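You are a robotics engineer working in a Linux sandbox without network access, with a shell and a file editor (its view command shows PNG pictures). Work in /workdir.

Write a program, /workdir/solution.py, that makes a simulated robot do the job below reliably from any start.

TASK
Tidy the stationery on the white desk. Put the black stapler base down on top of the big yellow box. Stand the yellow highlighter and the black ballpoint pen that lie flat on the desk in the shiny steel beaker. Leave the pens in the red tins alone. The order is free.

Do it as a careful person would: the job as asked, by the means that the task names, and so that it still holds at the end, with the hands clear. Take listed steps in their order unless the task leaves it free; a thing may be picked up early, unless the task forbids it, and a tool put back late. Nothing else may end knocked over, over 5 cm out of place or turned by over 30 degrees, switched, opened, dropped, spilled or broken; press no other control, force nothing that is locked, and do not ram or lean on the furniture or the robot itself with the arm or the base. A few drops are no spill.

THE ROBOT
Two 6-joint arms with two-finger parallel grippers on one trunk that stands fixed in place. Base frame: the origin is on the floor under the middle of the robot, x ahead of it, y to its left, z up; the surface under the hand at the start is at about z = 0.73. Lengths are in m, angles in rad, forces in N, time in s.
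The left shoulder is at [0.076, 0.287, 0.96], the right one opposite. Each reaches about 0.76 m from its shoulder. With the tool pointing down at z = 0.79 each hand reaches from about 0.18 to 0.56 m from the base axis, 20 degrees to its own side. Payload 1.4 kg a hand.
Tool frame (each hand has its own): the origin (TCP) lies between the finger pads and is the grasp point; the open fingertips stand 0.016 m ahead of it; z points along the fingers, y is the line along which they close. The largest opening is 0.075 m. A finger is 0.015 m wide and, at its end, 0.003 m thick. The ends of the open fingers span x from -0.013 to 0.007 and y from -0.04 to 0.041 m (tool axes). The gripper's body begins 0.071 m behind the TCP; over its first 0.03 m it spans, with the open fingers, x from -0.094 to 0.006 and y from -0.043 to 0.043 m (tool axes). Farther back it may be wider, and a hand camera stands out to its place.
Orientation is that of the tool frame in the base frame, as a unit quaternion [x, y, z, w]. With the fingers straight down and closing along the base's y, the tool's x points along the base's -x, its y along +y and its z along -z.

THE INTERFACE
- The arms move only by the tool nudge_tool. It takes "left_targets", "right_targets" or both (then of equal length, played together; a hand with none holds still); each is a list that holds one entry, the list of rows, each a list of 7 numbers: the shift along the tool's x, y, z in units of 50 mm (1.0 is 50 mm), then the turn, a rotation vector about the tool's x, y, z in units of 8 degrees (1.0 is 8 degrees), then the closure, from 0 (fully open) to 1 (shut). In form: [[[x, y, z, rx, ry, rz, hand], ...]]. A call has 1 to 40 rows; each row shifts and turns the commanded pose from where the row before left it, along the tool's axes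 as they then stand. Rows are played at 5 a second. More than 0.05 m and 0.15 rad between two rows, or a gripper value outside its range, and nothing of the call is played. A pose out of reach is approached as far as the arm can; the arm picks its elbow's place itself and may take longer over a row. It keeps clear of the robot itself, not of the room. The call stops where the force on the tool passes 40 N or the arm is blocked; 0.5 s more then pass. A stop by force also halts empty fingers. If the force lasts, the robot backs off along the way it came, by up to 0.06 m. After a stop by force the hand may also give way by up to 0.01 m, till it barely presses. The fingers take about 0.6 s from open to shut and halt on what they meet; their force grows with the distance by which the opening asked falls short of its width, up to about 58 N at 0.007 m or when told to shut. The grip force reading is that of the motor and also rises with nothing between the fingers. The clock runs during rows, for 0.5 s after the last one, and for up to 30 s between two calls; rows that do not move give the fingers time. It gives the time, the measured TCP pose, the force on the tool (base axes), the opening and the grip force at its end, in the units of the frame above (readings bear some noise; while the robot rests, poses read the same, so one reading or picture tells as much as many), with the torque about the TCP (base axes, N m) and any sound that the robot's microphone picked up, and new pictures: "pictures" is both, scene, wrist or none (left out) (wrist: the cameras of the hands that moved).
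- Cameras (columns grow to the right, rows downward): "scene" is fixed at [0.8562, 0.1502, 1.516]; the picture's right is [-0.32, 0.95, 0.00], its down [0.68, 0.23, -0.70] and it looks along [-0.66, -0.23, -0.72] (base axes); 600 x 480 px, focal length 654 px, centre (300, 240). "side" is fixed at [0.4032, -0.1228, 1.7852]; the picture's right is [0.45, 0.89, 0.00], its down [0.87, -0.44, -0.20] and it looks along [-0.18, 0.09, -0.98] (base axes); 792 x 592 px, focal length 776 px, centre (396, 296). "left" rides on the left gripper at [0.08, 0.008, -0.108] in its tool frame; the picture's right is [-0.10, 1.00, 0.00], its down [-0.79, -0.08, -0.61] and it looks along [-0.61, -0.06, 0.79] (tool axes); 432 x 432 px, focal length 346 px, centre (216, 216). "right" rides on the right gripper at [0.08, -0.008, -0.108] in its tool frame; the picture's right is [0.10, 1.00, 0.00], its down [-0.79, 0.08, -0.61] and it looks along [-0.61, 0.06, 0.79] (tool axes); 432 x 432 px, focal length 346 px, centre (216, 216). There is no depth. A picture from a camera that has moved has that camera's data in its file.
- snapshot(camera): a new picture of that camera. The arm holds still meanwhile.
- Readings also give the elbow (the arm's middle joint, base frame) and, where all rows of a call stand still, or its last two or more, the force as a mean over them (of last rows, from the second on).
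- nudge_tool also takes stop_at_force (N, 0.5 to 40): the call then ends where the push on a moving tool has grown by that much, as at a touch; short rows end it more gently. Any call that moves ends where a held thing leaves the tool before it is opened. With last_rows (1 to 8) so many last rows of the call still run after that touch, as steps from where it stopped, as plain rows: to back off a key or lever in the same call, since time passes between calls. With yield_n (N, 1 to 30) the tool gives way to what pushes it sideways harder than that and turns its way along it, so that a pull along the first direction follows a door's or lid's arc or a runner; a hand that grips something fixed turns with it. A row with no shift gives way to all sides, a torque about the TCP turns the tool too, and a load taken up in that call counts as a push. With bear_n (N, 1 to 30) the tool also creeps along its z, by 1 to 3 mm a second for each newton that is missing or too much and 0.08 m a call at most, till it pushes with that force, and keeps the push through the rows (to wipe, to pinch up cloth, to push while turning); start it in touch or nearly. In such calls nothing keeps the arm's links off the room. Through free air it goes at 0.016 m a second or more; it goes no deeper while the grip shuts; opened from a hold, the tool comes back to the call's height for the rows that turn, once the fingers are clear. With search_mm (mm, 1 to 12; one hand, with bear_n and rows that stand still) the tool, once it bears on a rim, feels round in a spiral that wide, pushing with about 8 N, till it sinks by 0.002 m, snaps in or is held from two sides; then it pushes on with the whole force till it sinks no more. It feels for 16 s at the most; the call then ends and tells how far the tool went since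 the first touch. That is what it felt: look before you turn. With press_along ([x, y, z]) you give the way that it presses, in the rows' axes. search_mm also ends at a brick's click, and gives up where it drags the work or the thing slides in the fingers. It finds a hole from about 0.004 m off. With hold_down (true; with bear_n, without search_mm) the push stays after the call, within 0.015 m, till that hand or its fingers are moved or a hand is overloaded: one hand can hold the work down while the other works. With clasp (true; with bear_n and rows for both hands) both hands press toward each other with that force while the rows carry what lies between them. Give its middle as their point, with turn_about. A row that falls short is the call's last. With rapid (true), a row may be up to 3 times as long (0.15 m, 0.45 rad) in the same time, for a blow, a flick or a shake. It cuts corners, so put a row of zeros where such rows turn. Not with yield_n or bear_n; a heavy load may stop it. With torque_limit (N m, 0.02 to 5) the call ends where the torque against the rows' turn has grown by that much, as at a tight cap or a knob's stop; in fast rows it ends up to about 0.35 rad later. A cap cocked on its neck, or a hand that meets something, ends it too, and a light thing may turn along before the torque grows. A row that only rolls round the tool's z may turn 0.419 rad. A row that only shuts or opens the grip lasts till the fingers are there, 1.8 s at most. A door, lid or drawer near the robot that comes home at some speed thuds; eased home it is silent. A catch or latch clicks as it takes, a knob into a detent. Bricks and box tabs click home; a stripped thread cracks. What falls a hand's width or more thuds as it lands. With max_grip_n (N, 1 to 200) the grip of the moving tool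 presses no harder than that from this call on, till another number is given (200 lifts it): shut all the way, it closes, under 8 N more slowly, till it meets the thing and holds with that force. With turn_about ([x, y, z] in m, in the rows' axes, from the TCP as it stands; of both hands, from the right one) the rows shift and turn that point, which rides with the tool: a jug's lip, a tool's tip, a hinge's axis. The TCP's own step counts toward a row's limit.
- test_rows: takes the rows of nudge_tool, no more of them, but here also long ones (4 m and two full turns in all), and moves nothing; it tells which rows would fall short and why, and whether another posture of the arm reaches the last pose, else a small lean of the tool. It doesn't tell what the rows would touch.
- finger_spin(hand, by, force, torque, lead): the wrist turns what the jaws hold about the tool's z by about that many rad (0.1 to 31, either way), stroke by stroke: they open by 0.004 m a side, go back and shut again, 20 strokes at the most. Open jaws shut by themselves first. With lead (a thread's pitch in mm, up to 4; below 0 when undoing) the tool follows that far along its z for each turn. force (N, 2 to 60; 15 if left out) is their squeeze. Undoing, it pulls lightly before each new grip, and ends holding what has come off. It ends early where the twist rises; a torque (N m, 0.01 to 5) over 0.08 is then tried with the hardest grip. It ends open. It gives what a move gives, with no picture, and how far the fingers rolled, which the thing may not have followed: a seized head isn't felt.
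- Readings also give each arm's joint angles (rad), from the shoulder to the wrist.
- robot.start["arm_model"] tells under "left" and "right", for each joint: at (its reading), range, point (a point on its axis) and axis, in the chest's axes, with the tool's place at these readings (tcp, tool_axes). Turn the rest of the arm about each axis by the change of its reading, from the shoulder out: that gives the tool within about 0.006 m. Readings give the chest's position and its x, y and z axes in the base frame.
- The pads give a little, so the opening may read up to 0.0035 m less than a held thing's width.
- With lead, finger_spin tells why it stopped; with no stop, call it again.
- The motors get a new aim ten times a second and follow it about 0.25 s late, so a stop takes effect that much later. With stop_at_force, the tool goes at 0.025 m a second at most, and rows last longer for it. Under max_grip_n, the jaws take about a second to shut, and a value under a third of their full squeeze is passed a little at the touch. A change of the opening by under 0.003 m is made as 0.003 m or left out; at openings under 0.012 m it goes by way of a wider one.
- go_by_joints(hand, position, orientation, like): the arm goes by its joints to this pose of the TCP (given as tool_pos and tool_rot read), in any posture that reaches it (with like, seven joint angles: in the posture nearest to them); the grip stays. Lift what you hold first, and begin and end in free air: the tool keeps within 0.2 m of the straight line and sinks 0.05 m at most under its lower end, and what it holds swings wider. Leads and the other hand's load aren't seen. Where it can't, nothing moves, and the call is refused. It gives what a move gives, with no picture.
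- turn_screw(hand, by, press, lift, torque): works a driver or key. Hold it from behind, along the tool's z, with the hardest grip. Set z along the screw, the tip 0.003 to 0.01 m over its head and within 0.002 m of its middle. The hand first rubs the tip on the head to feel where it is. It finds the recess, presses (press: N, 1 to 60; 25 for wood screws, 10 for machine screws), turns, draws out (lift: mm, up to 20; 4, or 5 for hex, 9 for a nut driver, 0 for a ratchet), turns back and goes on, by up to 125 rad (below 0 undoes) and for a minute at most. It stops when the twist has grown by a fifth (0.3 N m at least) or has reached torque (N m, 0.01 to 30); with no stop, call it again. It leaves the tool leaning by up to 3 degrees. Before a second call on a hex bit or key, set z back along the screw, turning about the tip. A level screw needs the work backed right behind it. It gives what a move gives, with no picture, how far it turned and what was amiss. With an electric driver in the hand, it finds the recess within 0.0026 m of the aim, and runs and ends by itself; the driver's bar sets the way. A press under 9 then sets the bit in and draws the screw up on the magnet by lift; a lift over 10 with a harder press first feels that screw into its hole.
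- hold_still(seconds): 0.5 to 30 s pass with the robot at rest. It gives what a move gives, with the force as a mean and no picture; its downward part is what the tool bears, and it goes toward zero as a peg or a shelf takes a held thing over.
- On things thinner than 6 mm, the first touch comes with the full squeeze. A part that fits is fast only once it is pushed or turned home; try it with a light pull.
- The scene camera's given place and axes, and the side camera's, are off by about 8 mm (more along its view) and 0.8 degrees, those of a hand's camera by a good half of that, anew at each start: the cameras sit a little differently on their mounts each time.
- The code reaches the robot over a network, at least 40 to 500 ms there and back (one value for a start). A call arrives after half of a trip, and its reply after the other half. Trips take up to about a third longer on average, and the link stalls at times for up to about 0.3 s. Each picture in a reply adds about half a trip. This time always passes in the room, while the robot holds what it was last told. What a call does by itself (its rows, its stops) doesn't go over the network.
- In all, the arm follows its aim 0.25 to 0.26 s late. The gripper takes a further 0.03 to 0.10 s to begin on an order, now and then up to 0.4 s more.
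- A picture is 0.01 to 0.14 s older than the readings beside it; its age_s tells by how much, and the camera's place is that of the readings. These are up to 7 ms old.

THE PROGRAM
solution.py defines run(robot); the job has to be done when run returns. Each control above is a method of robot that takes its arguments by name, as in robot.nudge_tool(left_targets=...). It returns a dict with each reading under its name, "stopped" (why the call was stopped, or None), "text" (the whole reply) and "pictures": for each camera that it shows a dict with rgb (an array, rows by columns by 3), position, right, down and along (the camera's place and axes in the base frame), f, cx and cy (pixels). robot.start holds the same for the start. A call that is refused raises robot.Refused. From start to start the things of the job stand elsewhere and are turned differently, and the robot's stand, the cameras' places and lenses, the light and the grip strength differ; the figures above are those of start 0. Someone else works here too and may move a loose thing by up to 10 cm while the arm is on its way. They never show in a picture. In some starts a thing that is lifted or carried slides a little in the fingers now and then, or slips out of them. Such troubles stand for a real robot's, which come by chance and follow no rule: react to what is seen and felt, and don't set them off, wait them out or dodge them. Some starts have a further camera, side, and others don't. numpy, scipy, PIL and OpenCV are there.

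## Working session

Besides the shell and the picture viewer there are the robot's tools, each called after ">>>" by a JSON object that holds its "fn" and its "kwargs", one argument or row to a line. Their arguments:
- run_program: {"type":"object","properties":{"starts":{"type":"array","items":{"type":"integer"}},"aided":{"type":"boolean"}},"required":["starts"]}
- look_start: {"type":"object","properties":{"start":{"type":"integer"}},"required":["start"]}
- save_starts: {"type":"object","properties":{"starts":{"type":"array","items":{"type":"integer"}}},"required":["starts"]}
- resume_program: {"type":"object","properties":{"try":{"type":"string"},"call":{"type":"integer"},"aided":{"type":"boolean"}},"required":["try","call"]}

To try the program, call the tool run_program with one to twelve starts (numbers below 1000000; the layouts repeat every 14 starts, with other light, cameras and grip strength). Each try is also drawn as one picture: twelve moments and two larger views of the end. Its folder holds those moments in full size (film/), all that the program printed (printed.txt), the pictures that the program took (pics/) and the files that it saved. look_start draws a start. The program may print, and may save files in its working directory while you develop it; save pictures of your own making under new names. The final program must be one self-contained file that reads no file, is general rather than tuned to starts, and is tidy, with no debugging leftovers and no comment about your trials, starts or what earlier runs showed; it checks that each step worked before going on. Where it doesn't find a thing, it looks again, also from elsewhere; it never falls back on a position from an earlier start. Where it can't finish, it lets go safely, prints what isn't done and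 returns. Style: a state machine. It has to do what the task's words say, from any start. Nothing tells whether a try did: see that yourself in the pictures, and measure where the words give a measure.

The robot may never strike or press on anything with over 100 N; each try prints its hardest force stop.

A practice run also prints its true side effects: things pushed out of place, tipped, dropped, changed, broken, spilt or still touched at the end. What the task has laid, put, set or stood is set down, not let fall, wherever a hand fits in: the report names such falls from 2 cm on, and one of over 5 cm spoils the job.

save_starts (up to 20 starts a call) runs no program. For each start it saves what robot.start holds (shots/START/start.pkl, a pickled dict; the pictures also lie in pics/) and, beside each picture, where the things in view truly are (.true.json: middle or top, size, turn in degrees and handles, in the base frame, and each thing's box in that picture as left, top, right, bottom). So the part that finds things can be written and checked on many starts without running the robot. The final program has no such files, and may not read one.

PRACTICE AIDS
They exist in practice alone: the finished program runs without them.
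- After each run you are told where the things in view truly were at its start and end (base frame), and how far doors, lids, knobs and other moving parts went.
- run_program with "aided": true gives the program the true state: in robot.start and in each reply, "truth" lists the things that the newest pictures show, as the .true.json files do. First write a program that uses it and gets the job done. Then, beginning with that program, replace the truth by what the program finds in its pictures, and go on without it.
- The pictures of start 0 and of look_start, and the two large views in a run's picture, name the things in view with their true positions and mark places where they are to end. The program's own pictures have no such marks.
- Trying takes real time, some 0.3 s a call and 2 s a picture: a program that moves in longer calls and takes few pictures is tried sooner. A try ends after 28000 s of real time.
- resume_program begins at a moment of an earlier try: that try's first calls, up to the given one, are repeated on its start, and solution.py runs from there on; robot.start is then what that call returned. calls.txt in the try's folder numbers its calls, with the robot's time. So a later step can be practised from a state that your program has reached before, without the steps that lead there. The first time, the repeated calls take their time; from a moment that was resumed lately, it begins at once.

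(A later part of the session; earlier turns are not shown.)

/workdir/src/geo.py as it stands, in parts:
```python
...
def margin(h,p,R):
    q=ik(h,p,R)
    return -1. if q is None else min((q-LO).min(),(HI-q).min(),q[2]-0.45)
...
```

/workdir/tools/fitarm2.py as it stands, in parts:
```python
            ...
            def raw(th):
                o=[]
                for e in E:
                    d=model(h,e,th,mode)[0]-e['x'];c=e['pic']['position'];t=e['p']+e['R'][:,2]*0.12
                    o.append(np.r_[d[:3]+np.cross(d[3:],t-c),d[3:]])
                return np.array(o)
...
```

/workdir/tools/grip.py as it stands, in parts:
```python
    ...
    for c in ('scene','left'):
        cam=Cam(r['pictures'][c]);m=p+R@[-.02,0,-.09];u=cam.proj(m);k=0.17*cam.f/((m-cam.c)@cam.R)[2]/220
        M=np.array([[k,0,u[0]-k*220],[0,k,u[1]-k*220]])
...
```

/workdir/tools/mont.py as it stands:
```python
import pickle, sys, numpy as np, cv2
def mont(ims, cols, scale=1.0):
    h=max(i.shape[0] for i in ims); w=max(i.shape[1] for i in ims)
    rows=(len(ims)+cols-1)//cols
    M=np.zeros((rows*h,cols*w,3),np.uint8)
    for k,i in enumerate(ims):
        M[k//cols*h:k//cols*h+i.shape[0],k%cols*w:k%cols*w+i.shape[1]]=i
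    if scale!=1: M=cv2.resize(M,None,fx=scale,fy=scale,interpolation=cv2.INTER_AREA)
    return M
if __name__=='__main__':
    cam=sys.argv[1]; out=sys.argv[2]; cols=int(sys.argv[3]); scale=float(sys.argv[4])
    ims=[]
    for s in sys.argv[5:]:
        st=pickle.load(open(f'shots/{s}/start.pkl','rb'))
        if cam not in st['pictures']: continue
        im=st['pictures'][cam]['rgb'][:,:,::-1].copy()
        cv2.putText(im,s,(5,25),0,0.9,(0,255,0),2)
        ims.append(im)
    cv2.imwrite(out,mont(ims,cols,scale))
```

View /workdir/view/a.png

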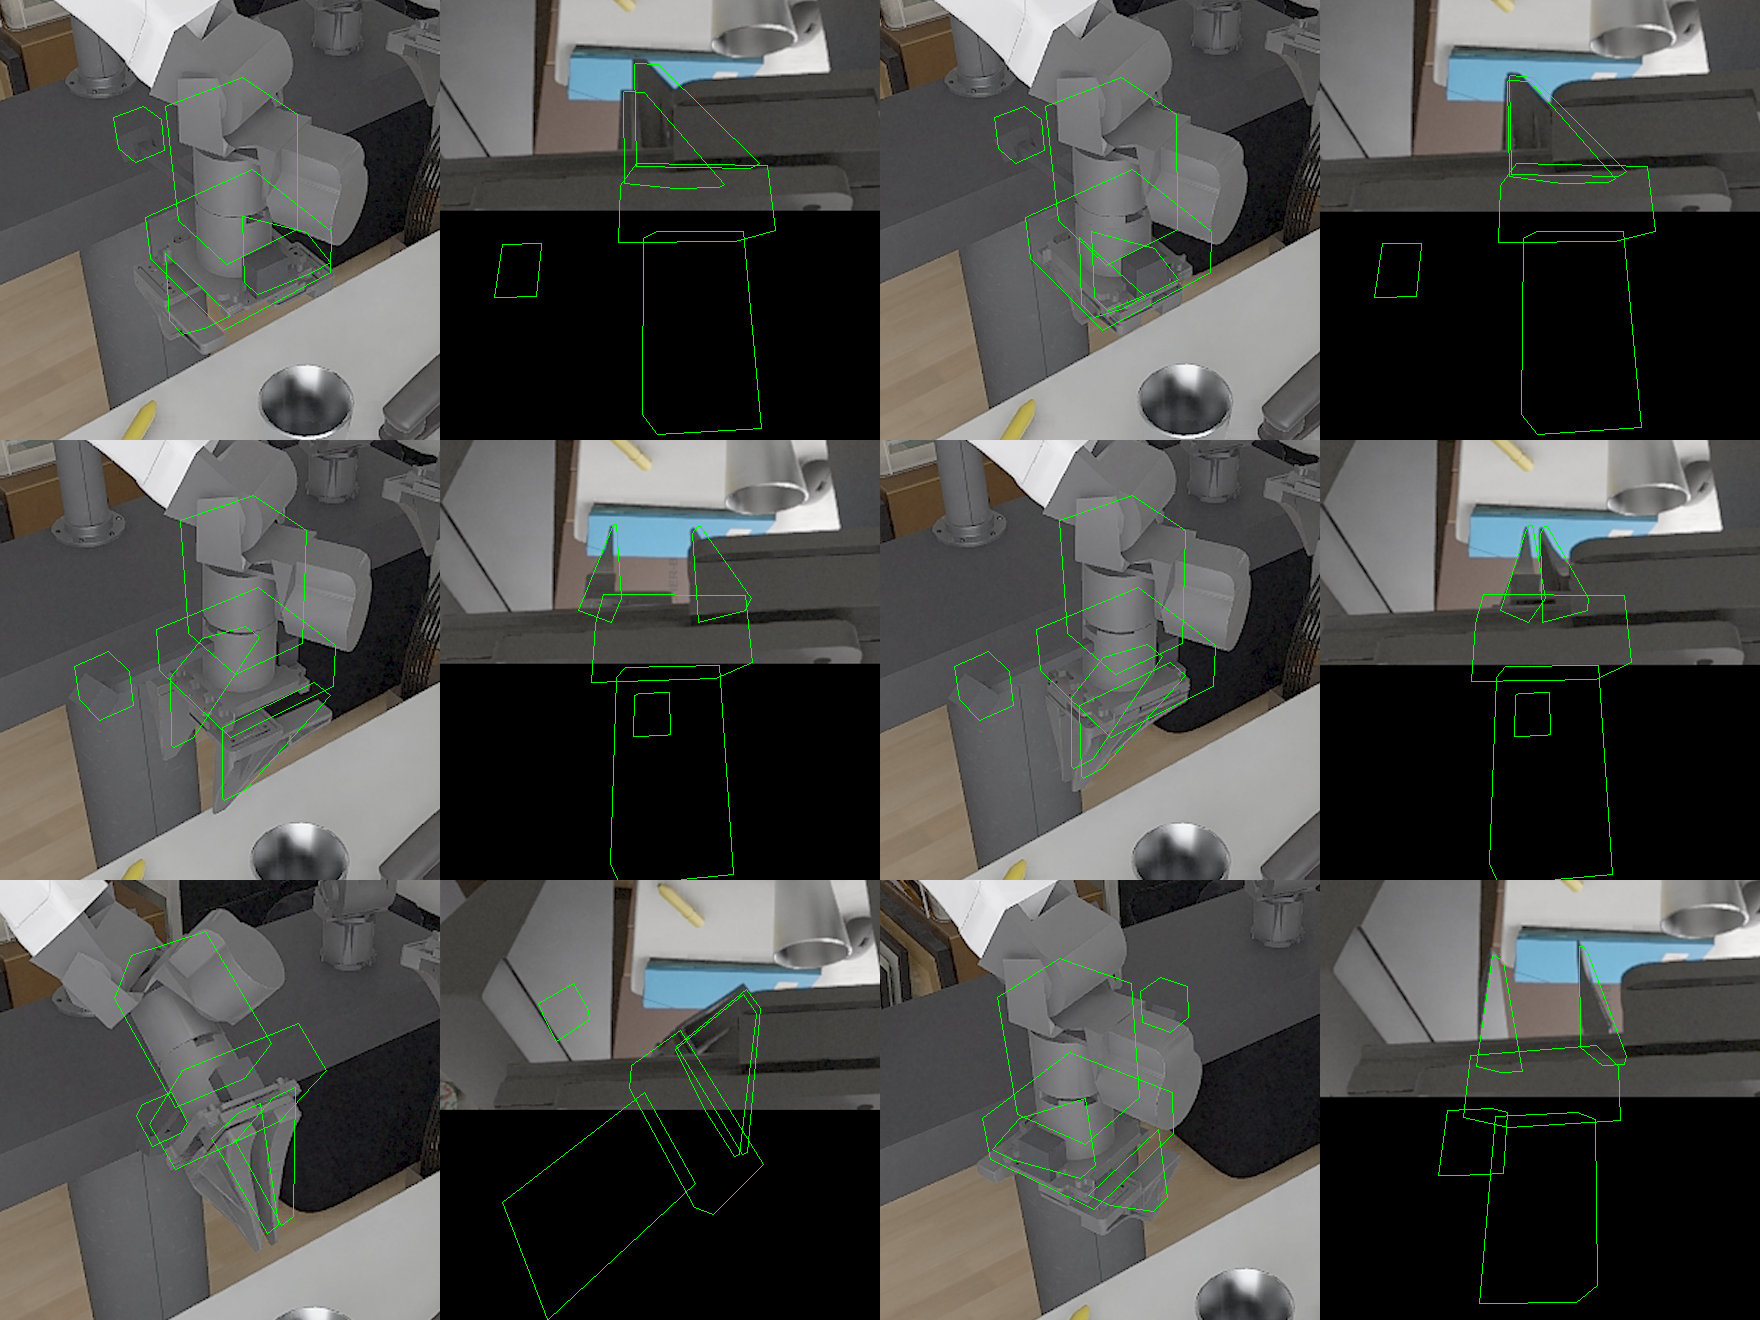

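```bash
cd /workdir && cat > src/p1_geometry.py <<'E'
"""Tidy the desk: the stapler onto the yellow box, both loose pens into the steel beaker.

The program surveys the desk, calibrates its arms and cameras on the things that it sees, and
then runs a state machine that picks, carries, sets down and checks one thing after the other.
Lengths are in m, angles in rad, and places in the robot's base frame unless said otherwise.
"""
from itertools import product
from typing import NamedTuple

import cv2
import numpy as np
from scipy.spatial.transform import Rotation

# ---------------------------------------------------------------------------- geometry

DESK = 0.73
UP = np.array([0.0, 0.0, 1.0])
DEGREE = np.pi / 180


def about_x(angle):
    c, s = np.cos(angle), np.sin(angle)
    return np.array([[1, 0, 0], [0, c, -s], [0, s, c]])


def about_y(angle):
    c, s = np.cos(angle), np.sin(angle)
    return np.array([[c, 0, s], [0, 1, 0], [-s, 0, c]])


def about_z(angle):
    c, s = np.cos(angle), np.sin(angle)
    return np.array([[c, -s, 0], [s, c, 0], [0, 0, 1]])


def about(vector):
    return cv2.Rodrigues(np.asarray(vector, float))[0]


def turn_of(axes):
    return Rotation.from_matrix(axes).as_rotvec()


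def heading(vector):
    return np.arctan2(vector[1], vector[0])


def length(vector):
    return np.linalg.norm(vector, axis=-1)


class Pose(NamedTuple):
    """A frame: its origin and its axes (as columns) in the frame above it."""
    at: np.ndarray
    axes: np.ndarray

    def outer(self, points):
        return points @ self.axes.T + self.at

    def inner(self, points):
        return (points - self.at) @ self.axes

    def then(self, other):
        return Pose(self.outer(other.at), self.axes @ other.axes)

    def inverse(self):
        return Pose(-self.at @ self.axes, self.axes.T)

    def shifted(self, shift):
        return Pose(self.at + shift, self.axes)

    def slid(self, step):
        """Moved over the desk by (x, y, turn about the vertical)."""
        return Pose(self.at + [step[0], step[1], 0], about_z(step[2]) @ self.axes)


def block(xs, ys, zs):
    return np.array(list(product(xs, ys, zs)), float)


def ring(radius, height, count=48):
    angles = np.linspace(0, 2 * np.pi, count, endpoint=False)
    return np.c_[radius * np.cos(angles), radius * np.sin(angles), np.full(count, height)]


def tube(*sections):
    """Points of a body along x, from oval sections (x, half width, half height, middle z)."""
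    circle = ring(1, 0, 16)
    return np.vstack([np.c_[np.full(16, x), circle[:, 0] * wide, z + circle[:, 1] * high]
                      for x, wide, high, z in sections])


def solve(errors, start, spread, tolerance, rounds=4):
    """Robust least squares for unknowns that lie about `spread` from zero."""
    guess = np.array(start, float)
    for _ in range(rounds):
        now = errors(guess)
        slope = np.stack([(errors(guess + step) - now) / 1e-3 for step in np.diag(spread * 1e-3)], 1)
        weighted = slope.T / (tolerance ** 2 + now ** 2)
        guess -= spread * np.linalg.solve(weighted @ slope + np.eye(len(guess)),
                                          weighted @ now + guess / spread)
    return guess


# ---------------------------------------------------------------------------- the things

class Thing(NamedTuple):
    """A thing of the job. Its frame lies in its middle, x along it and z up as it stands."""
    name: str
    tone: str
    size: np.ndarray
    points: np.ndarray

    def lying(self, x, y, yaw, floor=DESK):
        return Pose(np.array([x, y, floor + self.size[2] / 2]), about_z(yaw))


def pen_shape(*sections):
    return tube(*[(x, radius, radius, 0) for x, radius in sections])


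BOX = Thing('yellow box', 'yellow', np.array([0.16, 0.1, 0.05]),
            block((-0.08, 0.08), (-0.05, 0.05), (-0.025, 0.025)))
STAPLER = Thing('stapler', 'dark', np.array([0.15, 0.038, 0.056]), np.vstack([
    *[block((-x, x), (-y, y), (-0.028, -0.021))
      for x, y in ((0.075, 0.008), (0.072, 0.016), (0.064, 0.019))],
    tube((-0.074, 0.008, 0.005, 0.017), (-0.064, 0.017, 0.01, 0.017), (-0.03, 0.018, 0.011, 0.016),
         (0.02, 0.018, 0.011, 0.01), (0.068, 0.016, 0.01, 0.0))]))
BEAKER = Thing('beaker', 'dark', np.array([0.076, 0.076, 0.11]), ring(0.0375, 0.055))
HIGHLIGHTER = Thing('highlighter', 'yellow', np.array([0.115, 0.016, 0.016]),
                    pen_shape((-0.0575, 0.0025), (-0.044, 0.007), (0.0575, 0.008)))
BALLPOINT = Thing('ballpoint pen', 'dark', np.array([0.14, 0.009, 0.009]),
                  pen_shape((-0.07, 0.001), (-0.056, 0.004), (0.07, 0.0045)))
THINGS = {thing.name: thing for thing in (BOX, STAPLER, BEAKER, HIGHLIGHTER, BALLPOINT)}


# ---------------------------------------------------------------------------- the arms

FULL_OPENING = 0.075
FINGERS_DOWN = np.diag([-1.0, 1.0, -1.0])
TOOL_IN_WRIST = np.array([[0, 0, 1.0], [0, 1, 0], [-1, 0, 0]])
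TCP_FROM_WRIST = np.array([0.0441, 0, 0.1663])
SHOULDER_OUT, UPPER_ARM, FOREARM, WRIST = 0.02, 0.264, np.array([0.245, 0, 0.06]), 0.074
FINGER = np.vstack([block((-0.013, 0.007), (0, 0.003), (0.016,)),
                    block((-0.03, 0.006), (0, 0.008), (-0.01,)),
                    block((-0.092, 0.006), (0, 0.027), (-0.058, -0.075))])
PALM = block((-0.094, 0.006), (-0.043, 0.043), (-0.071, -0.095))
HAND_CAMERA = np.array([0.087, 0, -0.118])

# What may be amiss with an arm: its joints' zeros, its place, its camera's place and aim.
ARM_SPREAD = np.r_[np.array([0.6, 0.6, 0.8, 3.5, 3.5, 3.5]) * DEGREE, [0.006] * 3,
                   [0.007] * 3, [0.3 * DEGREE] * 3]


def fingers(opening):
    """The corners of both fingers in the tool frame."""
    return [(FINGER + [0, opening / 2, 0]) * [1, side, 1] for side in (1, -1)]


class Arm:
    """An arm's kinematics, both as its motors read and as corrected by the calibration."""

    def __init__(self, name, start):
        model = start['arm_model'][name]
        self.name = name
        self.side = 1 if name == 'left' else -1
        self.base = np.r_[model['point'][0][:2], 0] + start['chest position']
        self.low, self.high = np.delete(model['range'], 2, 0).T
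        self.usual = self.read_joints(Pose(self.base + [0.34, -0.1 * self.side, -0.14], FINGERS_DOWN))
        self.calibrate(np.zeros(len(ARM_SPREAD)))

    def calibrate(self, faults):
        """Takes on the faults; the arm's own place is off by faults[6:9] in its usual posture."""
        self.faults = faults
        self.zeros = faults[:6]
        self.shift = (faults[6:9] + self.read_pose(self.usual).at
                      - self.read_pose(self.usual + self.zeros).at)

    def chain(self, joints):
        """The tool's pose, and the shoulder, elbow, forearm's end, wrist and wrist motor."""
        swing = about_z(-self.side * joints[0])
        pitch = joints[1] + joints[2] - np.pi / 2
        hand = swing @ about_y(pitch + joints[3])
        shoulder = self.base + swing[:, 0] * SHOULDER_OUT
        elbow = shoulder + swing @ about_y(joints[1])[:, 2] * UPPER_ARM
        cuff = elbow + swing @ about_y(pitch) @ FOREARM
        wrist = cuff + hand[:, 0] * WRIST
        axes = (hand @ about_z(self.side * (joints[4] - np.pi / 2))
                @ about_x(-self.side * joints[5]) @ TOOL_IN_WRIST)
        return (Pose(wrist + axes @ TCP_FROM_WRIST, axes),
                np.array([shoulder, elbow, cuff, wrist, wrist + hand[:, 2] * 0.065]))

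    def read_pose(self, joints):
        return self.chain(joints)[0]

    def read_joints(self, pose):
        """The joint angles (elbow up) at which the motors read this pose, or None."""
        wrist = pose.at - pose.axes @ TCP_FROM_WRIST - self.base
        swing = heading(wrist)
        hand = about_z(-swing) @ pose.axes @ TOOL_IN_WRIST.T
        pitch = np.arctan2(-hand[2, 0], hand[0, 0])
        out = np.hypot(*wrist[:2]) - SHOULDER_OUT - WRIST * np.cos(pitch)
        up = wrist[2] + WRIST * np.sin(pitch)
        span, forearm = np.hypot(out, up), np.hypot(FOREARM[0], FOREARM[2])
        if not 0.1 < span < UPPER_ARM + forearm:
            return None
        lean = np.arctan2(out, up) - np.arccos(
            (UPPER_ARM ** 2 + span ** 2 - forearm ** 2) / (2 * UPPER_ARM * span))
        slope = (np.arctan2(UPPER_ARM * np.cos(lean) - up, out - UPPER_ARM * np.sin(lean))
                 + np.arctan2(FOREARM[2], FOREARM[0]))
        return np.array([-self.side * swing, lean, slope - lean + np.pi / 2, pitch - slope,
                         self.side * np.arcsin(np.clip(hand[1, 0], -1, 1)) + np.pi / 2,
                         -self.side * np.arctan2(-hand[1, 2], hand[1, 1])])

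    def pose(self, joints):
        """Where the tool truly is at these readings."""
        return self.read_pose(joints + self.zeros).shifted(self.shift)

    def joints(self, pose):
        """The readings at which the tool truly has this pose, or None."""
        joints = self.read_joints(pose.shifted(-self.shift))
        return None if joints is None else joints - self.zeros

    def leeway(self, joints):
        """How far the posture is from a joint's end and from the stretched elbow."""
        if joints is None:
            return -1.0
        return min(np.min(joints - self.low), np.min(self.high - joints), joints[2] - 0.45)

    def body(self, joints):
        """The tool's true pose, and the arm as capsules (one end, other end, radius)."""
        tool, knots = self.chain(joints + self.zeros)
        tool = tool.shifted(self.shift)
        shoulder, elbow, cuff, wrist, motor = knots + self.shift
        barrel, camera = tool.outer(np.array([[-0.044, 0, -0.1], HAND_CAMERA]))
        return tool, [(shoulder, elbow, 0.05), (elbow, cuff, 0.055), (cuff, motor, 0.04),
                      (wrist, motor, 0.04), (wrist, barrel, 0.035), (barrel, camera, 0.019)]
E
cat > src/p2_vision.py <<'E'


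# ---------------------------------------------------------------------------- seeing

FIXED_SPREAD = np.r_[[0.008] * 3, [0.6 * DEGREE] * 3]
CELL = 0.002
GRID = np.stack(np.meshgrid(np.arange(0.08, 0.84, CELL), np.arange(-0.6, 0.64, CELL),
                            indexing='ij'), -1)
WITHIN_REACH = (abs(GRID[..., 0] - 0.46) < 0.26) & (abs(GRID[..., 1] - 0.02) < 0.5)


def ramp(values, zero, one):
    return np.clip((values - zero) / (one - zero), 0, 1)


def sample(image, pixels, outside=0):
    pixels = pixels.astype(np.float32)
    return cv2.remap(image, pixels[..., 0], pixels[..., 1], cv2.INTER_LINEAR, borderValue=outside)


def cell_of(points):
    cells = np.round((points[..., :2] - GRID[0, 0]) / CELL).astype(int)
    return tuple(np.moveaxis(np.clip(cells, 0, np.array(GRID.shape[:2]) - 1), -1, 0))


class Camera(NamedTuple):
    frame: Pose
    focal: float
    middle: np.ndarray

    def depth(self, points):
        return self.frame.inner(points)[..., 2]

    def project(self, points):
        local = self.frame.inner(points)
        return local[..., :2] / np.maximum(local[..., 2:], 0.01) * self.focal + self.middle


class Rig:
    """The calibration of both arms and of the fixed cameras."""

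    def __init__(self, start):
        self.arms = {name: Arm(name, start) for name in ('left', 'right')}
        self.fixed = {name: np.zeros(6) for name in start['pictures'] if name not in self.arms}

    def faults(self, name):
        return self.arms[name].faults if name in self.arms else self.fixed[name]

    def spread(self, name):
        return ARM_SPREAD if name in self.arms else FIXED_SPREAD

    def calibrate(self, name, faults):
        if name in self.arms:
            self.arms[name].calibrate(faults)
        else:
            self.fixed[name] = faults


class View:
    """A picture, with the arms' postures and openings at the time."""

    def __init__(self, rig, name, picture, postures):
        self.rig, self.name, self.postures = rig, name, postures
        axes = np.array([picture[key] for key in ('right', 'down', 'along')]).T
        self.given = Pose(np.array(picture['position']), Rotation.from_matrix(axes).as_matrix())
        if name in rig.arms:
            self.given = rig.arms[name].read_pose(postures[name][0]).inverse().then(self.given)
        self.lens = picture['f'], np.array([picture['cx'], picture['cy']]) - 0.5
        rgb = cv2.GaussianBlur(np.asarray(picture['rgb'], np.float32), (0, 0), 0.6)
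        red, green, blue = cv2.split(rgb)
        self.grey = (red + green + blue) / 3
        self.tones = {'yellow': (red + green) / 2 - blue, 'dark': -self.grey}
        self.yellow = ramp((np.minimum(red, green) - blue) / (np.maximum(red, green) + 15), 0.25, 0.4)
        self.coloured = ramp(np.ptp(rgb, axis=2) / (rgb.max(2) + 15), 0.22, 0.32)
        self.refresh()

    def mounted(self):
        """The calibrated camera in its tool's frame or, if it is fixed, in the base frame."""
        faults = self.rig.faults(self.name)[-6:]
        return Camera(Pose(self.given.at + faults[:3], about(faults[3:]) @ self.given.axes), *self.lens)

    def aimed(self):
        camera = self.mounted()
        if self.name not in self.rig.arms:
            return camera
        tool = self.rig.arms[self.name].pose(self.postures[self.name][0])
        return camera._replace(frame=tool.then(camera.frame))

    def refresh(self):
        """Brings the camera and the mask of what the robot hides up to the calibration."""
        self.camera = self.aimed()
        self.clear = np.ones(self.grey.shape, np.float32)
        for name, (joints, opening) in self.postures.items():
            tool, capsules = self.rig.arms[name].body(joints)
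            for part in (*fingers(opening), PALM):
                self.cover(self.clear, tool.outer(part), 0.003 if name == self.name else 0.01)
            if name != self.name:
                for one, other, radius in capsules:
                    self.cover(self.clear, np.array([one, other]), radius + 0.005)
        pixels = self.camera.project(np.dstack([GRID[::4, ::4], np.full(GRID[::4, ::4].shape[:2], DESK)]))
        bright = sample(cv2.blur(self.grey, (5, 5)) * self.clear, pixels)
        bright = cv2.erode(cv2.dilate(bright, np.ones((15, 15))), np.ones((9, 9)))
        self.desk_grey = cv2.resize(bright, GRID.shape[1::-1]) + 10

    def cover(self, mask, points, margin):
        """Clears the mask over the hull of these points, widened by the margin."""
        points = points[self.camera.depth(points) > 0.02]
        if len(points):
            rim = ring(margin, 0, 8) @ self.camera.frame.axes.T
            pixels = self.camera.project((points[:, None] + rim).reshape(-1, 3))
            cv2.fillConvexPoly(mask, cv2.convexHull(np.round(pixels).astype(np.int32)), 0)

    def without(self, bodies):
        """The mask of what neither the robot nor these bodies (sets of points) hide."""
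        mask = self.clear.copy()
        for points in bodies:
            self.cover(mask, points, 0.003)
        return mask

    def plan(self, height, mask):
        """The picture laid on a level plane: maps of seen, dark, yellow and other than desk."""
        pixels = self.camera.project(np.dstack([GRID, np.full(GRID.shape[:2], height)]))
        dark = ramp(sample(self.grey, pixels) / self.desk_grey, 0.7, 0.5)
        coloured = sample(self.coloured, pixels)
        return {'seen': (sample(mask, pixels) > 0.99).astype(np.float32),
                'dark': dark * (1 - coloured), 'yellow': sample(self.yellow, pixels),
                'other': np.maximum(dark, coloured)}


def bulk(thing, pose):
    """The points of all that a thing hides."""
    foot = ring(0.028, -0.055) if thing is BEAKER else thing.points[:0]
    return pose.outer(np.vstack([thing.points, foot]))


def stencil(thing):
    """Groups of level points: those that show the thing, and those that show what is round it."""
    if thing is BEAKER:
        return ([half[:, :2] for half in np.split(ring(0.033, 0, 32), 2)],
                [half[:, :2] for half in np.split(ring(0.042, 0, 32), 2)])
    long, wide = thing.size[:2] / 2
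    across = np.linspace(-1, 1, 3) * max(wide - 0.007, 0.001)
    along = np.linspace(-1, 1, 18) * (long - 0.007)
    inside = [block(part, across, [0])[:, :2] for part in np.split(along, 3)]
    sides = [block(along, [side * (wide + 0.01)], [0])[:, :2] for side in (1, -1)]
    ends = block(np.array([-0.02, -0.012, 0.012, 0.02]) + np.repeat([-long, long], 2), across, [0])
    return inside, [*sides, ends[:, :2]]


def spot(thing, view, mask, floor=DESK, where=WITHIN_REACH):
    """The likeliest poses of a thing in one picture, each with a score of up to 1."""
    heights = {BEAKER.name: [0.11], BOX.name: [0.005, 0.045], STAPLER.name: [0.004, 0.035]}.get(
        thing.name, [thing.size[2] / 2])
    plans = [view.plan(floor + height, mask) for height in heights]
    seen = np.min([plan['seen'] for plan in plans], 0)
    match = seen * (2 * np.min([plan[thing.tone] for plan in plans], 0) - 1)
    foreign = 'other' if thing is BALLPOINT and floor == DESK else thing.tone
    apart = seen * (1 - 2 * np.min([plan[foreign] for plan in plans], 0))
    cells = np.flatnonzero(where & WITHIN_REACH & (seen > 0 if thing is BEAKER else match > 0))
    if not len(cells):
        return []
    inside, around = stencil(thing)
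    yaws = np.arange(0, np.pi, 5 * DEGREE) if thing is not BEAKER else np.arange(4) * np.pi / 4
    scores = []
    for yaw in yaws:
        parts = []
        for evidence, groups in ((match, inside), (apart, around)):
            for group in groups:
                steps = np.round(group @ about_z(yaw)[:2, :2].T / CELL).astype(int) @ [GRID.shape[1], 1]
                parts.append(evidence.ravel()[steps[:, None] + cells].mean(0))
        scores.append(0.7 * np.mean(parts, 0) + 0.3 * np.min(parts, 0))
    best, yaw = np.max(scores, 0), yaws[np.argmax(scores, 0)]
    places = GRID.reshape(-1, 2)[cells]
    found = []
    while len(found) < 3 and best.max() > 0.15:
        k = best.argmax()
        found.append((best[k], thing.lying(*places[k], yaw[k], floor)))
        best[length(places - places[k]) < 0.04] = -1
    return found


class Outline(NamedTuple):
    """Points of a thing's outline, and for each the line in the picture on which it was seen."""
    points: np.ndarray
    normals: np.ndarray
    offsets: np.ndarray
    in_sight: float
    found: float

    def errors(self, camera, pose):
        return np.sum(camera.project(pose.outer(self.points)) * self.normals, 1) - self.offsets


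def trace(thing, pose, view, mask, reach, count=72):
    """Looks for the thing's edge across its expected outline, up to `reach` to either side."""
    camera = view.camera
    if camera.depth(pose.outer(thing.points)).min() < 0.03:
        return Outline(np.zeros((0, 3)), np.zeros((0, 2)), np.zeros(0), 0, 0)
    corners = camera.project(pose.outer(thing.points))
    hull = cv2.convexHull(corners.astype(np.float32), returnPoints=False)[:, 0]
    ahead = np.roll(hull, -1)
    sides = corners[ahead] - corners[hull]
    normals = sides[:, ::-1] * [1, -1] / length(sides)[:, None]
    bends = np.arccos(np.clip(np.sum(np.roll(normals, 1, 0) * np.roll(normals, -1, 0), 1), -1, 1))
    shares = length(sides) / length(sides).sum() + 0.02 * bends
    marks = np.interp((np.arange(count) + 0.5) / count, np.r_[0, shares.cumsum()] / shares.sum(),
                      np.arange(len(hull) + 1))
    side, part = marks.astype(int), marks[:, None] % 1
    points = thing.points[hull[side]] * (1 - part) + thing.points[ahead[side]] * part
    normals, pixels = normals[side], camera.project(pose.outer(points))

    span = max(2, int(reach * camera.focal / camera.depth(pose.at)))
    steps = np.arange(-span - 2, span + 3)
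    probes = pixels[:, None] + normals[:, None] * steps[:, None]
    tone, grey, clear = (sample(image, probes) for image in (view.tones[thing.tone], view.grey, mask))
    fall = tone[:, :-2] - tone[:, 2:]
    clear = (clear[:, :-2] > 0.99) & (clear[:, 2:] > 0.99)
    strong = clear & (fall > 0.14 * (grey[:, 2:] + 20))
    peaks = strong[:, 1:-1] & (fall[:, 1:-1] >= fall[:, :-2]) & (fall[:, 1:-1] > fall[:, 2:])
    merit = peaks * fall[:, 1:-1] * np.exp(-(steps[2:-2] / span) ** 2)
    rows = np.flatnonzero(merit.max(1) > 0)
    k = merit[rows].argmax(1) + 1
    before, peak, after = (fall[rows, k + step] for step in (-1, 0, 1))
    edge = steps[k + 1] + 0.5 * (before - after) / (before + after - 2 * peak)
    return Outline(points[rows], normals[rows], np.sum(pixels[rows] * normals[rows], 1) + edge,
                   clear[:, span + 1].mean(), np.sum(abs(edge) < 0.6 * span + 0.5) / count)


class Fit(NamedTuple):
    pose: Pose
    in_sight: float
    found: float

    @property
    def quality(self):
        return self.found / (self.in_sight + 0.05)


def fit(thing, pose, sights, move=Pose.slid, spread=(0.02, 0.02, 0.3)):
    """Moves a thing till its outline fits the pictures; `sights` pairs views with masks."""
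    step = np.zeros(len(spread))
    for reach in (0.01, 0.006, 0.003):
        outlines = [(view.camera, trace(thing, move(pose, step), view, mask, reach))
                    for view, mask in sights]
        step = solve(lambda trial: np.concatenate([line.errors(camera, move(pose, trial))
                                                   for camera, line in outlines]),
                     step, np.array(spread), reach * 250, rounds=3)
    pose = move(pose, step)
    outlines = [trace(thing, pose, view, mask, 0.003) for view, mask in sights]
    return Fit(pose, sum(line.in_sight for line in outlines), sum(line.found for line in outlines))


def fit_either_way(thing, pose, sights):
    """Like fit, also trying the thing turned end for end."""
    turns = (0,) if thing is BOX or thing is BEAKER else (0, np.pi)
    return max((fit(thing, pose.slid([0, 0, turn]), sights) for turn in turns),
               key=lambda result: result.found)
E
cat > tools/load.py <<'E'
import glob,pickle,json,sys,time,types
def source(parts=None):
    return ''.join(open(f).read() for f in sorted(glob.glob('/workdir/src/p[0-9]_*.py')))
exec(compile(source(),'prog','exec'))
np.set_printoptions(precision=3,suppress=True,linewidth=170)
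TRUE={'photo paper box':BOX,'stapler':STAPLER,'steel beaker':BEAKER,'highlighter':HIGHLIGHTER,'ballpoint pen':BALLPOINT}
def truth_poses(things):
    return {TRUE[t['name']].name:TRUE[t['name']].lying(*t['centre'][:2],np.radians(t['yaw'])) for t in things if t['name'] in TRUE}
def postures_of(r): return {h:(np.delete(r[h+'_joint angles'],2),r[h+'_width']) for h in ('left','right')}
def shot(s):
    st=pickle.load(open(f'/workdir/shots/{s}/start.pkl','rb'));T=[]
    for f in glob.glob(f'/workdir/shots/{s}/pics/*.true.json'): T+=json.load(open(f))['things']
    return st,truth_poses(T)
def dyaw(a,b): return np.degrees((heading(a.axes[:,0])-heading(b.axes[:,0])+np.pi)%(2*np.pi)-np.pi)
def draw(view,items,scale=1,mask=None):
    im=np.dstack([view.grey]*3);im[...,0]-=view.tones['yellow'].clip(0)*.7;im=(255*(im.clip(0,255)/255)**.7)
    m=view.clear if mask is None else mask
    im[...,2]+=(1-m)*40;im=cv2.resize(im.clip(0,255).astype(np.uint8),None,fx=scale,fy=scale,interpolation=cv2.INTER_CUBIC)
    for P,col in items:
        if view.camera.depth(P).min()<0.02: continue
        u=(view.camera.project(P)+.5)*scale-.5
        cv2.polylines(im,[cv2.convexHull((u*8).astype(np.int32))],True,col,1,cv2.LINE_AA,3)
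    return im
E
cat > tools/t_spot.py <<'E'
from load import *
import collections
stat=collections.defaultdict(list);t0=time.time()
for s in range(int(sys.argv[1]),int(sys.argv[2])):
    st,T=shot(s);rig=Rig(st)
    for c in ('scene','side'):
        if c not in st['pictures']: print(s,'no',c);continue
        v=View(rig,c,st['pictures'][c],postures_of(st));bodies=[]
        for th in (BOX,BEAKER,STAPLER,HIGHLIGHTER,BALLPOINT):
            m=v.without(bodies);C=[(sc,fit_either_way(th,p,[(v,m)])) for sc,p in spot(th,v,m)]
            ok=[length(f.pose.at-T[th.name].at)<0.035 for sc,f in C]
            for (sc,f),o in zip(C,ok): stat[th.name,o].append((sc,f.quality,f.in_sight,dyaw(f.pose,T[th.name]),s))
            if not ok or not ok[0]: print(s,c,th.name,[(round(float(sc),2),round(float(f.quality),2),round(float(f.in_sight),2),bool(o)) for (sc,f),o in zip(C,ok)],'true sight',trace(th,T[th.name],v,m,0.003).in_sight.round(2))
            bodies+=[bulk(th,f.pose) for (sc,f),o in zip(C,ok) if o][:1]
print(time.time()-t0)
for k,a in sorted(stat.items()):
    a=np.array(a);print(k,len(a),'score',np.percentile(a[:,0],[0,5,50,95,100]).round(2),'qual',np.percentile(a[:,1],[0,5,50,95,100]).round(2),'flipped',np.mean(abs(a[:,3])>90).round(2))
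E
python3 tools/t_spot.py 0 40
```

```text
0 side stapler [(0.55, 0.57, 1.0, False), (0.45, 0.26, 1.0, False), (0.38, 0.4, 1.0, False)] true sight 0.4
3 side stapler [(0.64, 0.53, 0.74, False), (0.58, 0.61, 1.0, False), (0.53, 0.79, 0.6, True)] true sight 0.64
5 side ballpoint pen [(0.55, 0.73, 1.0, False), (0.53, 0.48, 1.0, False), (0.51, 0.91, 0.49, True)] true sight 0.61
7 side ballpoint pen [(0.55, 0.73, 1.0, False), (0.5, 0.93, 0.65, False), (0.48, 0.55, 0.76, False)] true sight 0.44
10 scene stapler [(0.49, 0.52, 1.0, False), (0.47, 0.54, 1.0, False), (0.46, 0.48, 0.79, True)] true sight 0.79
11 side beaker [(0.53, 0.37, 1.0, False), (0.49, 0.74, 1.0, True), (0.42, 0.3, 1.0, False)] true sight 1.0
11 side stapler [(0.68, 0.55, 0.83, False), (0.68, 0.95, 1.0, True), (0.49, 0.63, 1.0, False)] true sight 1.0
12 side beaker [(0.53, 0.41, 1.0, False), (0.48, 0.82, 1.0, True), (0.43, 0.52, 1.0, False)] true sight 1.0
13 scene stapler [(0.51, 0.56, 1.0, False), (0.47, 0.63, 1.0, False), (0.46, 0.87, 1.0, True)] true sight 1.0
14 side yellow box [] true sight 0.18
14 side highlighter [(0.29, 0.59, 0.51, False), (0.27, 0.2, 0.85, False), (0.26, 0.87, 0.35, True)] true sight 0.19
14 side ballpoint pen [(0.37, 0.28, 1.0, False), (0.37, 0.45, 1.0, False), (0.35, 0.34, 0.85, False)] true sight 0.39
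15 scene beaker [(0.91, 0.95, 1.0, False), (0.51, 0.45, 1.0, False), (0.46, 0.46, 1.0, False)] true sight 1.0
15 scene stapler [(0.76, 0.95, 1.0, False), (0.54, 0.52, 0.9, False), (0.46, 0.48, 1.0, False)] true sight 1.0
15 scene highlighter [(1.0, 0.95, 1.0, False)] true sight 1.0
15 side stapler [(0.62, 0.57, 1.0, False), (0.5, 0.36, 1.0, False), (0.47, 0.94, 0.72, True)] true sight 0.76
18 scene beaker [(0.64, 0.83, 1.0, False), (0.41, 0.41, 1.0, False), (0.41, 0.4, 1.0, False)] true sight 1.0
18 scene highlighter [(0.83, 0.73, 1.0, False), (0.18, 0.6, 0.81, False)] true sight 1.0
19 scene highlighter [] true sight 0.14
19 side yellow box [] true sight 0.35
19 side beaker [(0.51, 0.34, 1.0, False), (0.5, 0.57, 1.0, True), (0.36, 0.44, 1.0, False)] true sight 1.0
19 side stapler [(0.51, 0.4, 0.86, False), (0.48, 0.42, 0.92, False), (0.44, 0.92, 0.6, True)] true sight 0.56
21 scene stapler [(0.45, 0.54, 1.0, False), (0.42, 0.15, 1.0, False), (0.42, 0.9, 1.0, True)] true sight 1.0
23 scene stapler [(0.53, 0.45, 1.0, False), (0.53, 0.54, 1.0, False), (0.49, 0.5, 0.86, False)] true sight 0.5
25 scene beaker [(0.53, 0.95, 1.0, False), (0.48, 0.32, 1.0, False), (0.4, 0.41, 1.0, False)] true sight 1.0
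25 scene stapler [(0.59, 0.4, 1.0, False), (0.49, 0.58, 1.0, False), (0.48, 0.54, 1.0, False)] true sight 1.0
25 scene highlighter [(0.37, 0.42, 1.0, False)] true sight 1.0
25 side stapler [(0.48, 0.57, 1.0, False), (0.48, 0.58, 1.0, False), (0.39, 0.5, 1.0, False)] true sight 0.74
26 scene stapler [(0.53, 0.42, 0.85, False), (0.49, 0.28, 1.0, False), (0.49, 0.6, 1.0, True)] true sight 1.0
26 side stapler [(0.58, 0.29, 1.0, False), (0.57, 0.41, 1.0, False), (0.56, 0.52, 1.0, False)] true sight 1.0
27 scene stapler [(0.46, 0.52, 1.0, False), (0.42, 0.39, 0.76, False), (0.4, 0.5, 1.0, False)] true sight 0.78
28 side stapler [(0.62, 0.44, 1.0, False), (0.55, 0.6, 1.0, False), (0.49, 0.65, 1.0, False)] true sight 0.29
29 scene highlighter [(1.0, 0.86, 1.0, False)] true sight 1.0
35 scene stapler [(0.53, 0.66, 1.0, False), (0.46, 0.62, 1.0, False), (0.43, 0.26, 1.0, False)] true sight 0.86
36 scene beaker [(0.69, 0.94, 1.0, False), (0.39, 0.46, 1.0, False), (0.39, 0.5, 1.0, False)] true sight 1.0
36 scene stapler [(0.65, 0.83, 1.0, False), (0.44, 0.7, 1.0, False), (0.43, 0.25, 1.0, False)] true sight 1.0
36 scene highlighter [(1.0, 0.85, 1.0, False)] true sight 1.0
38 side yellow box [] true sight 0.39
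39 scene stapler [(0.58, 0.41, 1.0, False), (0.57, 0.67, 1.0, True), (0.53, 0.63, 1.0, False)] true sight 0.93
39 side stapler [(0.51, 0.61, 1.0, False), (0.49, 0.49, 0.72, False), (0.49, 0.61, 1.0, False)] true sight 0.78
46.94731092453003
('ballpoint pen', np.False_) 161 score [0.35 0.41 0.52 0.63 0.84] qual [0.   0.25 0.54 0.79 0.93] flipped 0.5
('ballpoint pen', np.True_) 79 score [0.44 0.87 1.   1.   1.  ] qual [0.66 0.87 0.95 0.95 0.96] flipped 0.04
('beaker', np.False_) 164 score [0.29 0.33 0.42 0.56 0.91] qual [0.   0.2  0.37 0.6  0.95] flipped 0.57
('beaker', np.True_) 76 score [0.43 0.49 0.76 0.92 0.93] qual [0.53 0.61 0.81 0.95 0.95] flipped 0.57
('highlighter', np.False_) 30 score [0.15 0.17 0.32 1.   1.  ] qual [0.2  0.3  0.55 0.85 0.95] flipped 0.37
('highlighter', np.True_) 116 score [0.15 0.17 0.82 1.   1.  ] qual [0.45 0.53 0.91 0.95 0.98] flipped 0.11
('stapler', np.False_) 169 score [0.33 0.42 0.51 0.62 0.76] qual [0.13 0.24 0.46 0.65 0.95] flipped 0.49
('stapler', np.True_) 71 score [0.42 0.46 0.77 0.94 1.  ] qual [0.48 0.54 0.89 0.95 0.96] flipped 0.28
('yellow box', np.False_) 98 score [0.15 0.17 0.26 0.41 0.45] qual [0.   0.14 0.4  0.53 0.79] flipped 0.4
('yellow box', np.True_) 124 score [0.16 0.23 0.58 1.   1.  ] qual [0.05 0.28 0.73 0.95 0.96] flipped 0.39
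```

```bash
cd /workdir && cat > tools/t_maps.py <<'E'
from load import *
from mont import mont
ims=[]
for a in sys.argv[1:]:
    s,c=a.split(':');st,T=shot(s);rig=Rig(st)
    v=View(rig,c,st['pictures'][c],postures_of(st))
    P=[v.plan(DESK+h,v.clear) for h in (.004,.035)]
    g=sample(v.grey,v.camera.project(np.dstack([GRID,np.full(GRID.shape[:2],DESK)])))
    d=np.minimum(P[0]['dark'],P[1]['dark']);seen=np.minimum(P[0]['seen'],P[1]['seen'])
    for im in (np.dstack([g,g,g+40*(1-P[0]['seen'])]),np.dstack([v.desk_grey]*3),np.dstack([255*d*seen,255*d*seen,255*d*seen+100*(1-seen)])):
        ims.append(im.clip(0,255).astype(np.uint8))
cv2.imwrite('view/a.png',mont(ims,3,0.85))
E
python3 tools/t_maps.py 13:scene 21:scene 25:scene 26:side
```

```text
(no output)
```

View /workdir/view/a.png

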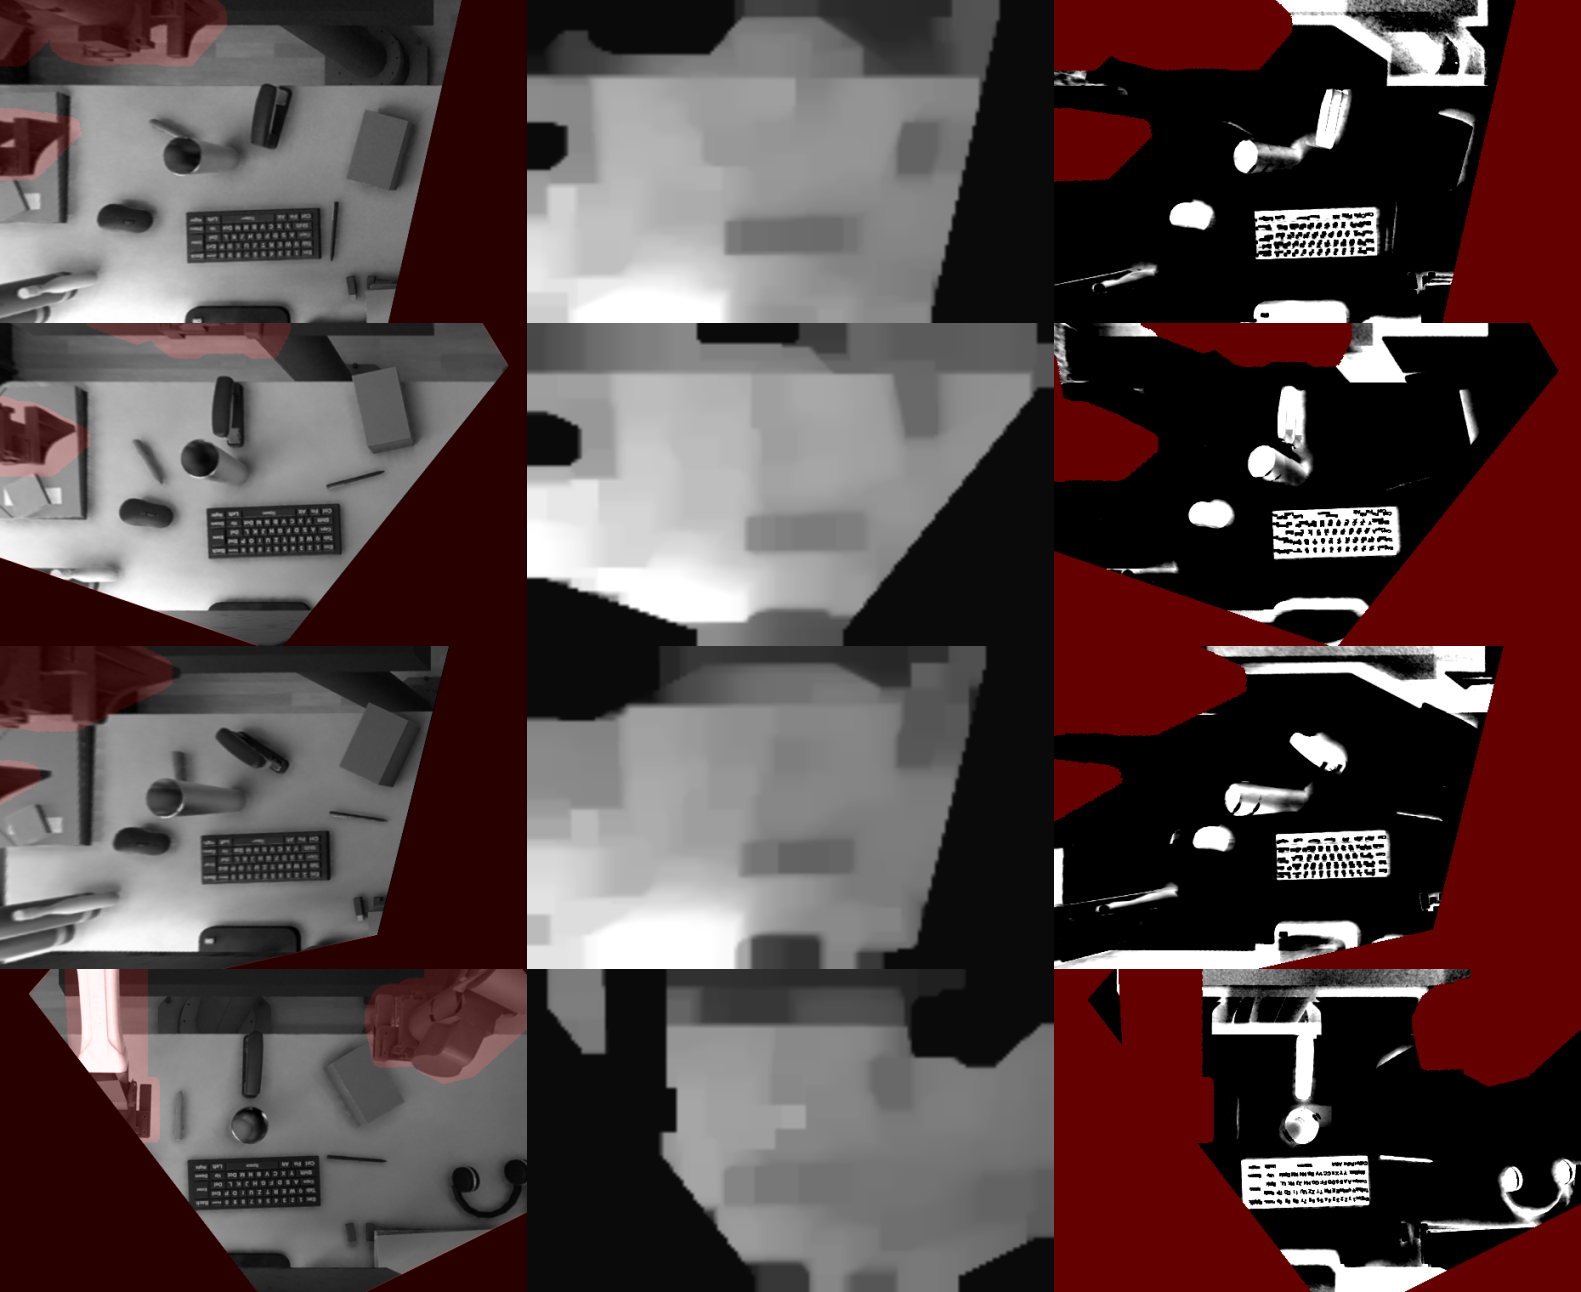

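```bash
cd /workdir && python3 - <<'E'
import re
p='src/p2_vision.py';s=open(p).read()
s=s.replace("""        coloured = sample(self.coloured, pixels)
        return {'seen': (sample(mask, pixels) > 0.99).astype(np.float32),
                'dark': dark * (1 - coloured), 'yellow': sample(self.yellow, pixels),
                'other': np.maximum(dark, coloured)}
""","""        coloured = sample(self.coloured, pixels)
        seen = (sample(mask, pixels) > 0.99).astype(np.float32)
        dark = cv2.morphologyEx(dark * (1 - coloured) * seen, cv2.MORPH_CLOSE, np.ones((6, 6)))
        return {'seen': seen, 'dark': dark, 'yellow': sample(self.yellow, pixels),
                'other': np.maximum(dark, coloured)}
""").replace("np.ones((6, 6))","np.ones((7, 7))")
s=s.replace("""    sides = [block(along, [side * (wide + 0.01)], [0])[:, :2] for side in (1, -1)]
    ends = block(np.array([-0.02, -0.012, 0.012, 0.02]) + np.repeat([-long, long], 2), across, [0])
    return inside, [*sides, ends[:, :2]]
""","""    beside = wide + (0.02 if thing is STAPLER else 0.01)
    return inside, [block([-long - 0.015, *along, long + 0.015], [side * beside], [0])[:, :2]
                    for side in (1, -1)] + [block([-long - 0.015, 0, long + 0.015], [-beside, 0, beside], [0])[[0,1,2,6,7,8], :2]]
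""")
s=s.replace("STAPLER.name: [0.004, 0.035]","STAPLER.name: [0.003, 0.04]")
open(p,'w').write(s)
p='tools/t_spot.py';s=open(p).read()
s=s.replace("<0.035","<0.055").replace("C=[(sc,fit_either_way(th,p,[(v,m)])) for sc,p in spot(th,v,m)]","C=sorted([(sc,fit_either_way(th,p,[(v,m)])) for sc,p in spot(th,v,m)],key=lambda c:-c[0]-c[1].quality)")
s=s.replace("for (sc,f),o in zip(C,ok): stat[th.name,o]","for k,((sc,f),o) in enumerate(zip(C,ok)):\n                if not o or not any(ok[:k]): stat[th.name,bool(o)]")
s=s.replace("'flipped'","'sum',np.percentile(a[:,0]+a[:,1],[0,5,50,95,100]).round(2),'flipped'")
open(p,'w').write(s)
E
python3 tools/t_spot.py 0 40
```

```text
7 side ballpoint pen [(0.49, 0.42, 0.65, False), (0.34, 0.49, 1.0, False), (0.37, 0.0, 0.56, False)] true sight 0.44
10 scene beaker [(0.3, 0.52, 1.0, False), (0.36, 0.32, 1.0, False), (0.34, 0.0, 0.62, False)] true sight 1.0
10 scene stapler [(0.62, 0.48, 1.0, False), (0.55, 0.3, 1.0, True), (0.55, 0.28, 1.0, False)] true sight 1.0
12 side beaker [(0.56, 0.41, 1.0, False), (0.28, 0.2, 0.9, False), (0.26, 0.12, 1.0, False)] true sight 1.0
14 side yellow box [] true sight 0.18
14 side ballpoint pen [(0.53, 0.66, 0.62, False), (0.38, 0.48, 1.0, False), (0.33, 0.24, 0.89, False)] true sight 0.39
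19 scene highlighter [] true sight 0.14
19 side yellow box [] true sight 0.35
19 side stapler [(0.53, 0.44, 0.9, False), (0.43, 0.4, 0.86, False), (0.55, 0.28, 1.0, False)] true sight 0.56
28 side stapler [(0.73, 0.44, 1.0, False), (0.47, 0.36, 1.0, False), (0.61, 0.21, 1.0, False)] true sight 0.29
31 side beaker [(0.61, 0.55, 0.71, False), (0.35, 0.28, 1.0, False), (0.39, 0.16, 1.0, False)] true sight 1.0
38 side yellow box [] true sight 0.39
46.15778660774231
('ballpoint pen', False) 138 score [0.28 0.33 0.47 0.67 0.78] qual [0.   0.   0.44 0.69 0.93] sum [0.37 0.47 0.91 1.27 1.48] flipped 0.5
('ballpoint pen', True) 78 score [0.5  0.91 1.   1.   1.  ] qual [0.7  0.88 0.95 0.95 0.96] sum [1.41 1.82 1.95 1.95 1.95] flipped 0.03
('beaker', False) 163 score [0.23 0.28 0.37 0.54 0.61] qual [0.   0.16 0.32 0.5  0.62] sum [0.3  0.45 0.7  0.96 1.16] flipped 0.56
('beaker', True) 77 score [0.28 0.46 0.68 0.88 0.91] qual [0.52 0.6  0.81 0.95 0.95] sum [0.97 1.1  1.47 1.81 1.86] flipped 0.53
('highlighter', False) 9 score [0.27 0.28 0.36 0.59 0.63] qual [0.12 0.14 0.44 0.62 0.65] sum [0.44 0.45 0.81 1.21 1.28] flipped 0.44
('highlighter', True) 79 score [0.26 0.6  1.   1.   1.  ] qual [0.7  0.86 0.94 0.95 1.01] sum [1.13 1.52 1.91 1.95 1.95] flipped 0.04
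('stapler', False) 130 score [0.28 0.41 0.56 0.71 0.83] qual [0.13 0.2  0.34 0.54 0.65] sum [0.59 0.67 0.89 1.17 1.32] flipped 0.55
('stapler', True) 78 score [0.32 0.53 0.9  1.   1.  ] qual [0.3  0.49 0.89 0.95 0.95] sum [0.86 1.18 1.73 1.94 1.95] flipped 0.26
('yellow box', False) 9 score [0.19 0.2  0.3  0.39 0.41] qual [0.21 0.21 0.34 0.52 0.54] sum [0.4  0.45 0.64 0.81 0.86] flipped 0.22
('yellow box', True) 77 score [0.23 0.35 1.   1.   1.  ] qual [0.42 0.46 0.93 0.95 0.95] sum [0.76 1.05 1.8  1.95 1.95] flipped 0.32
```

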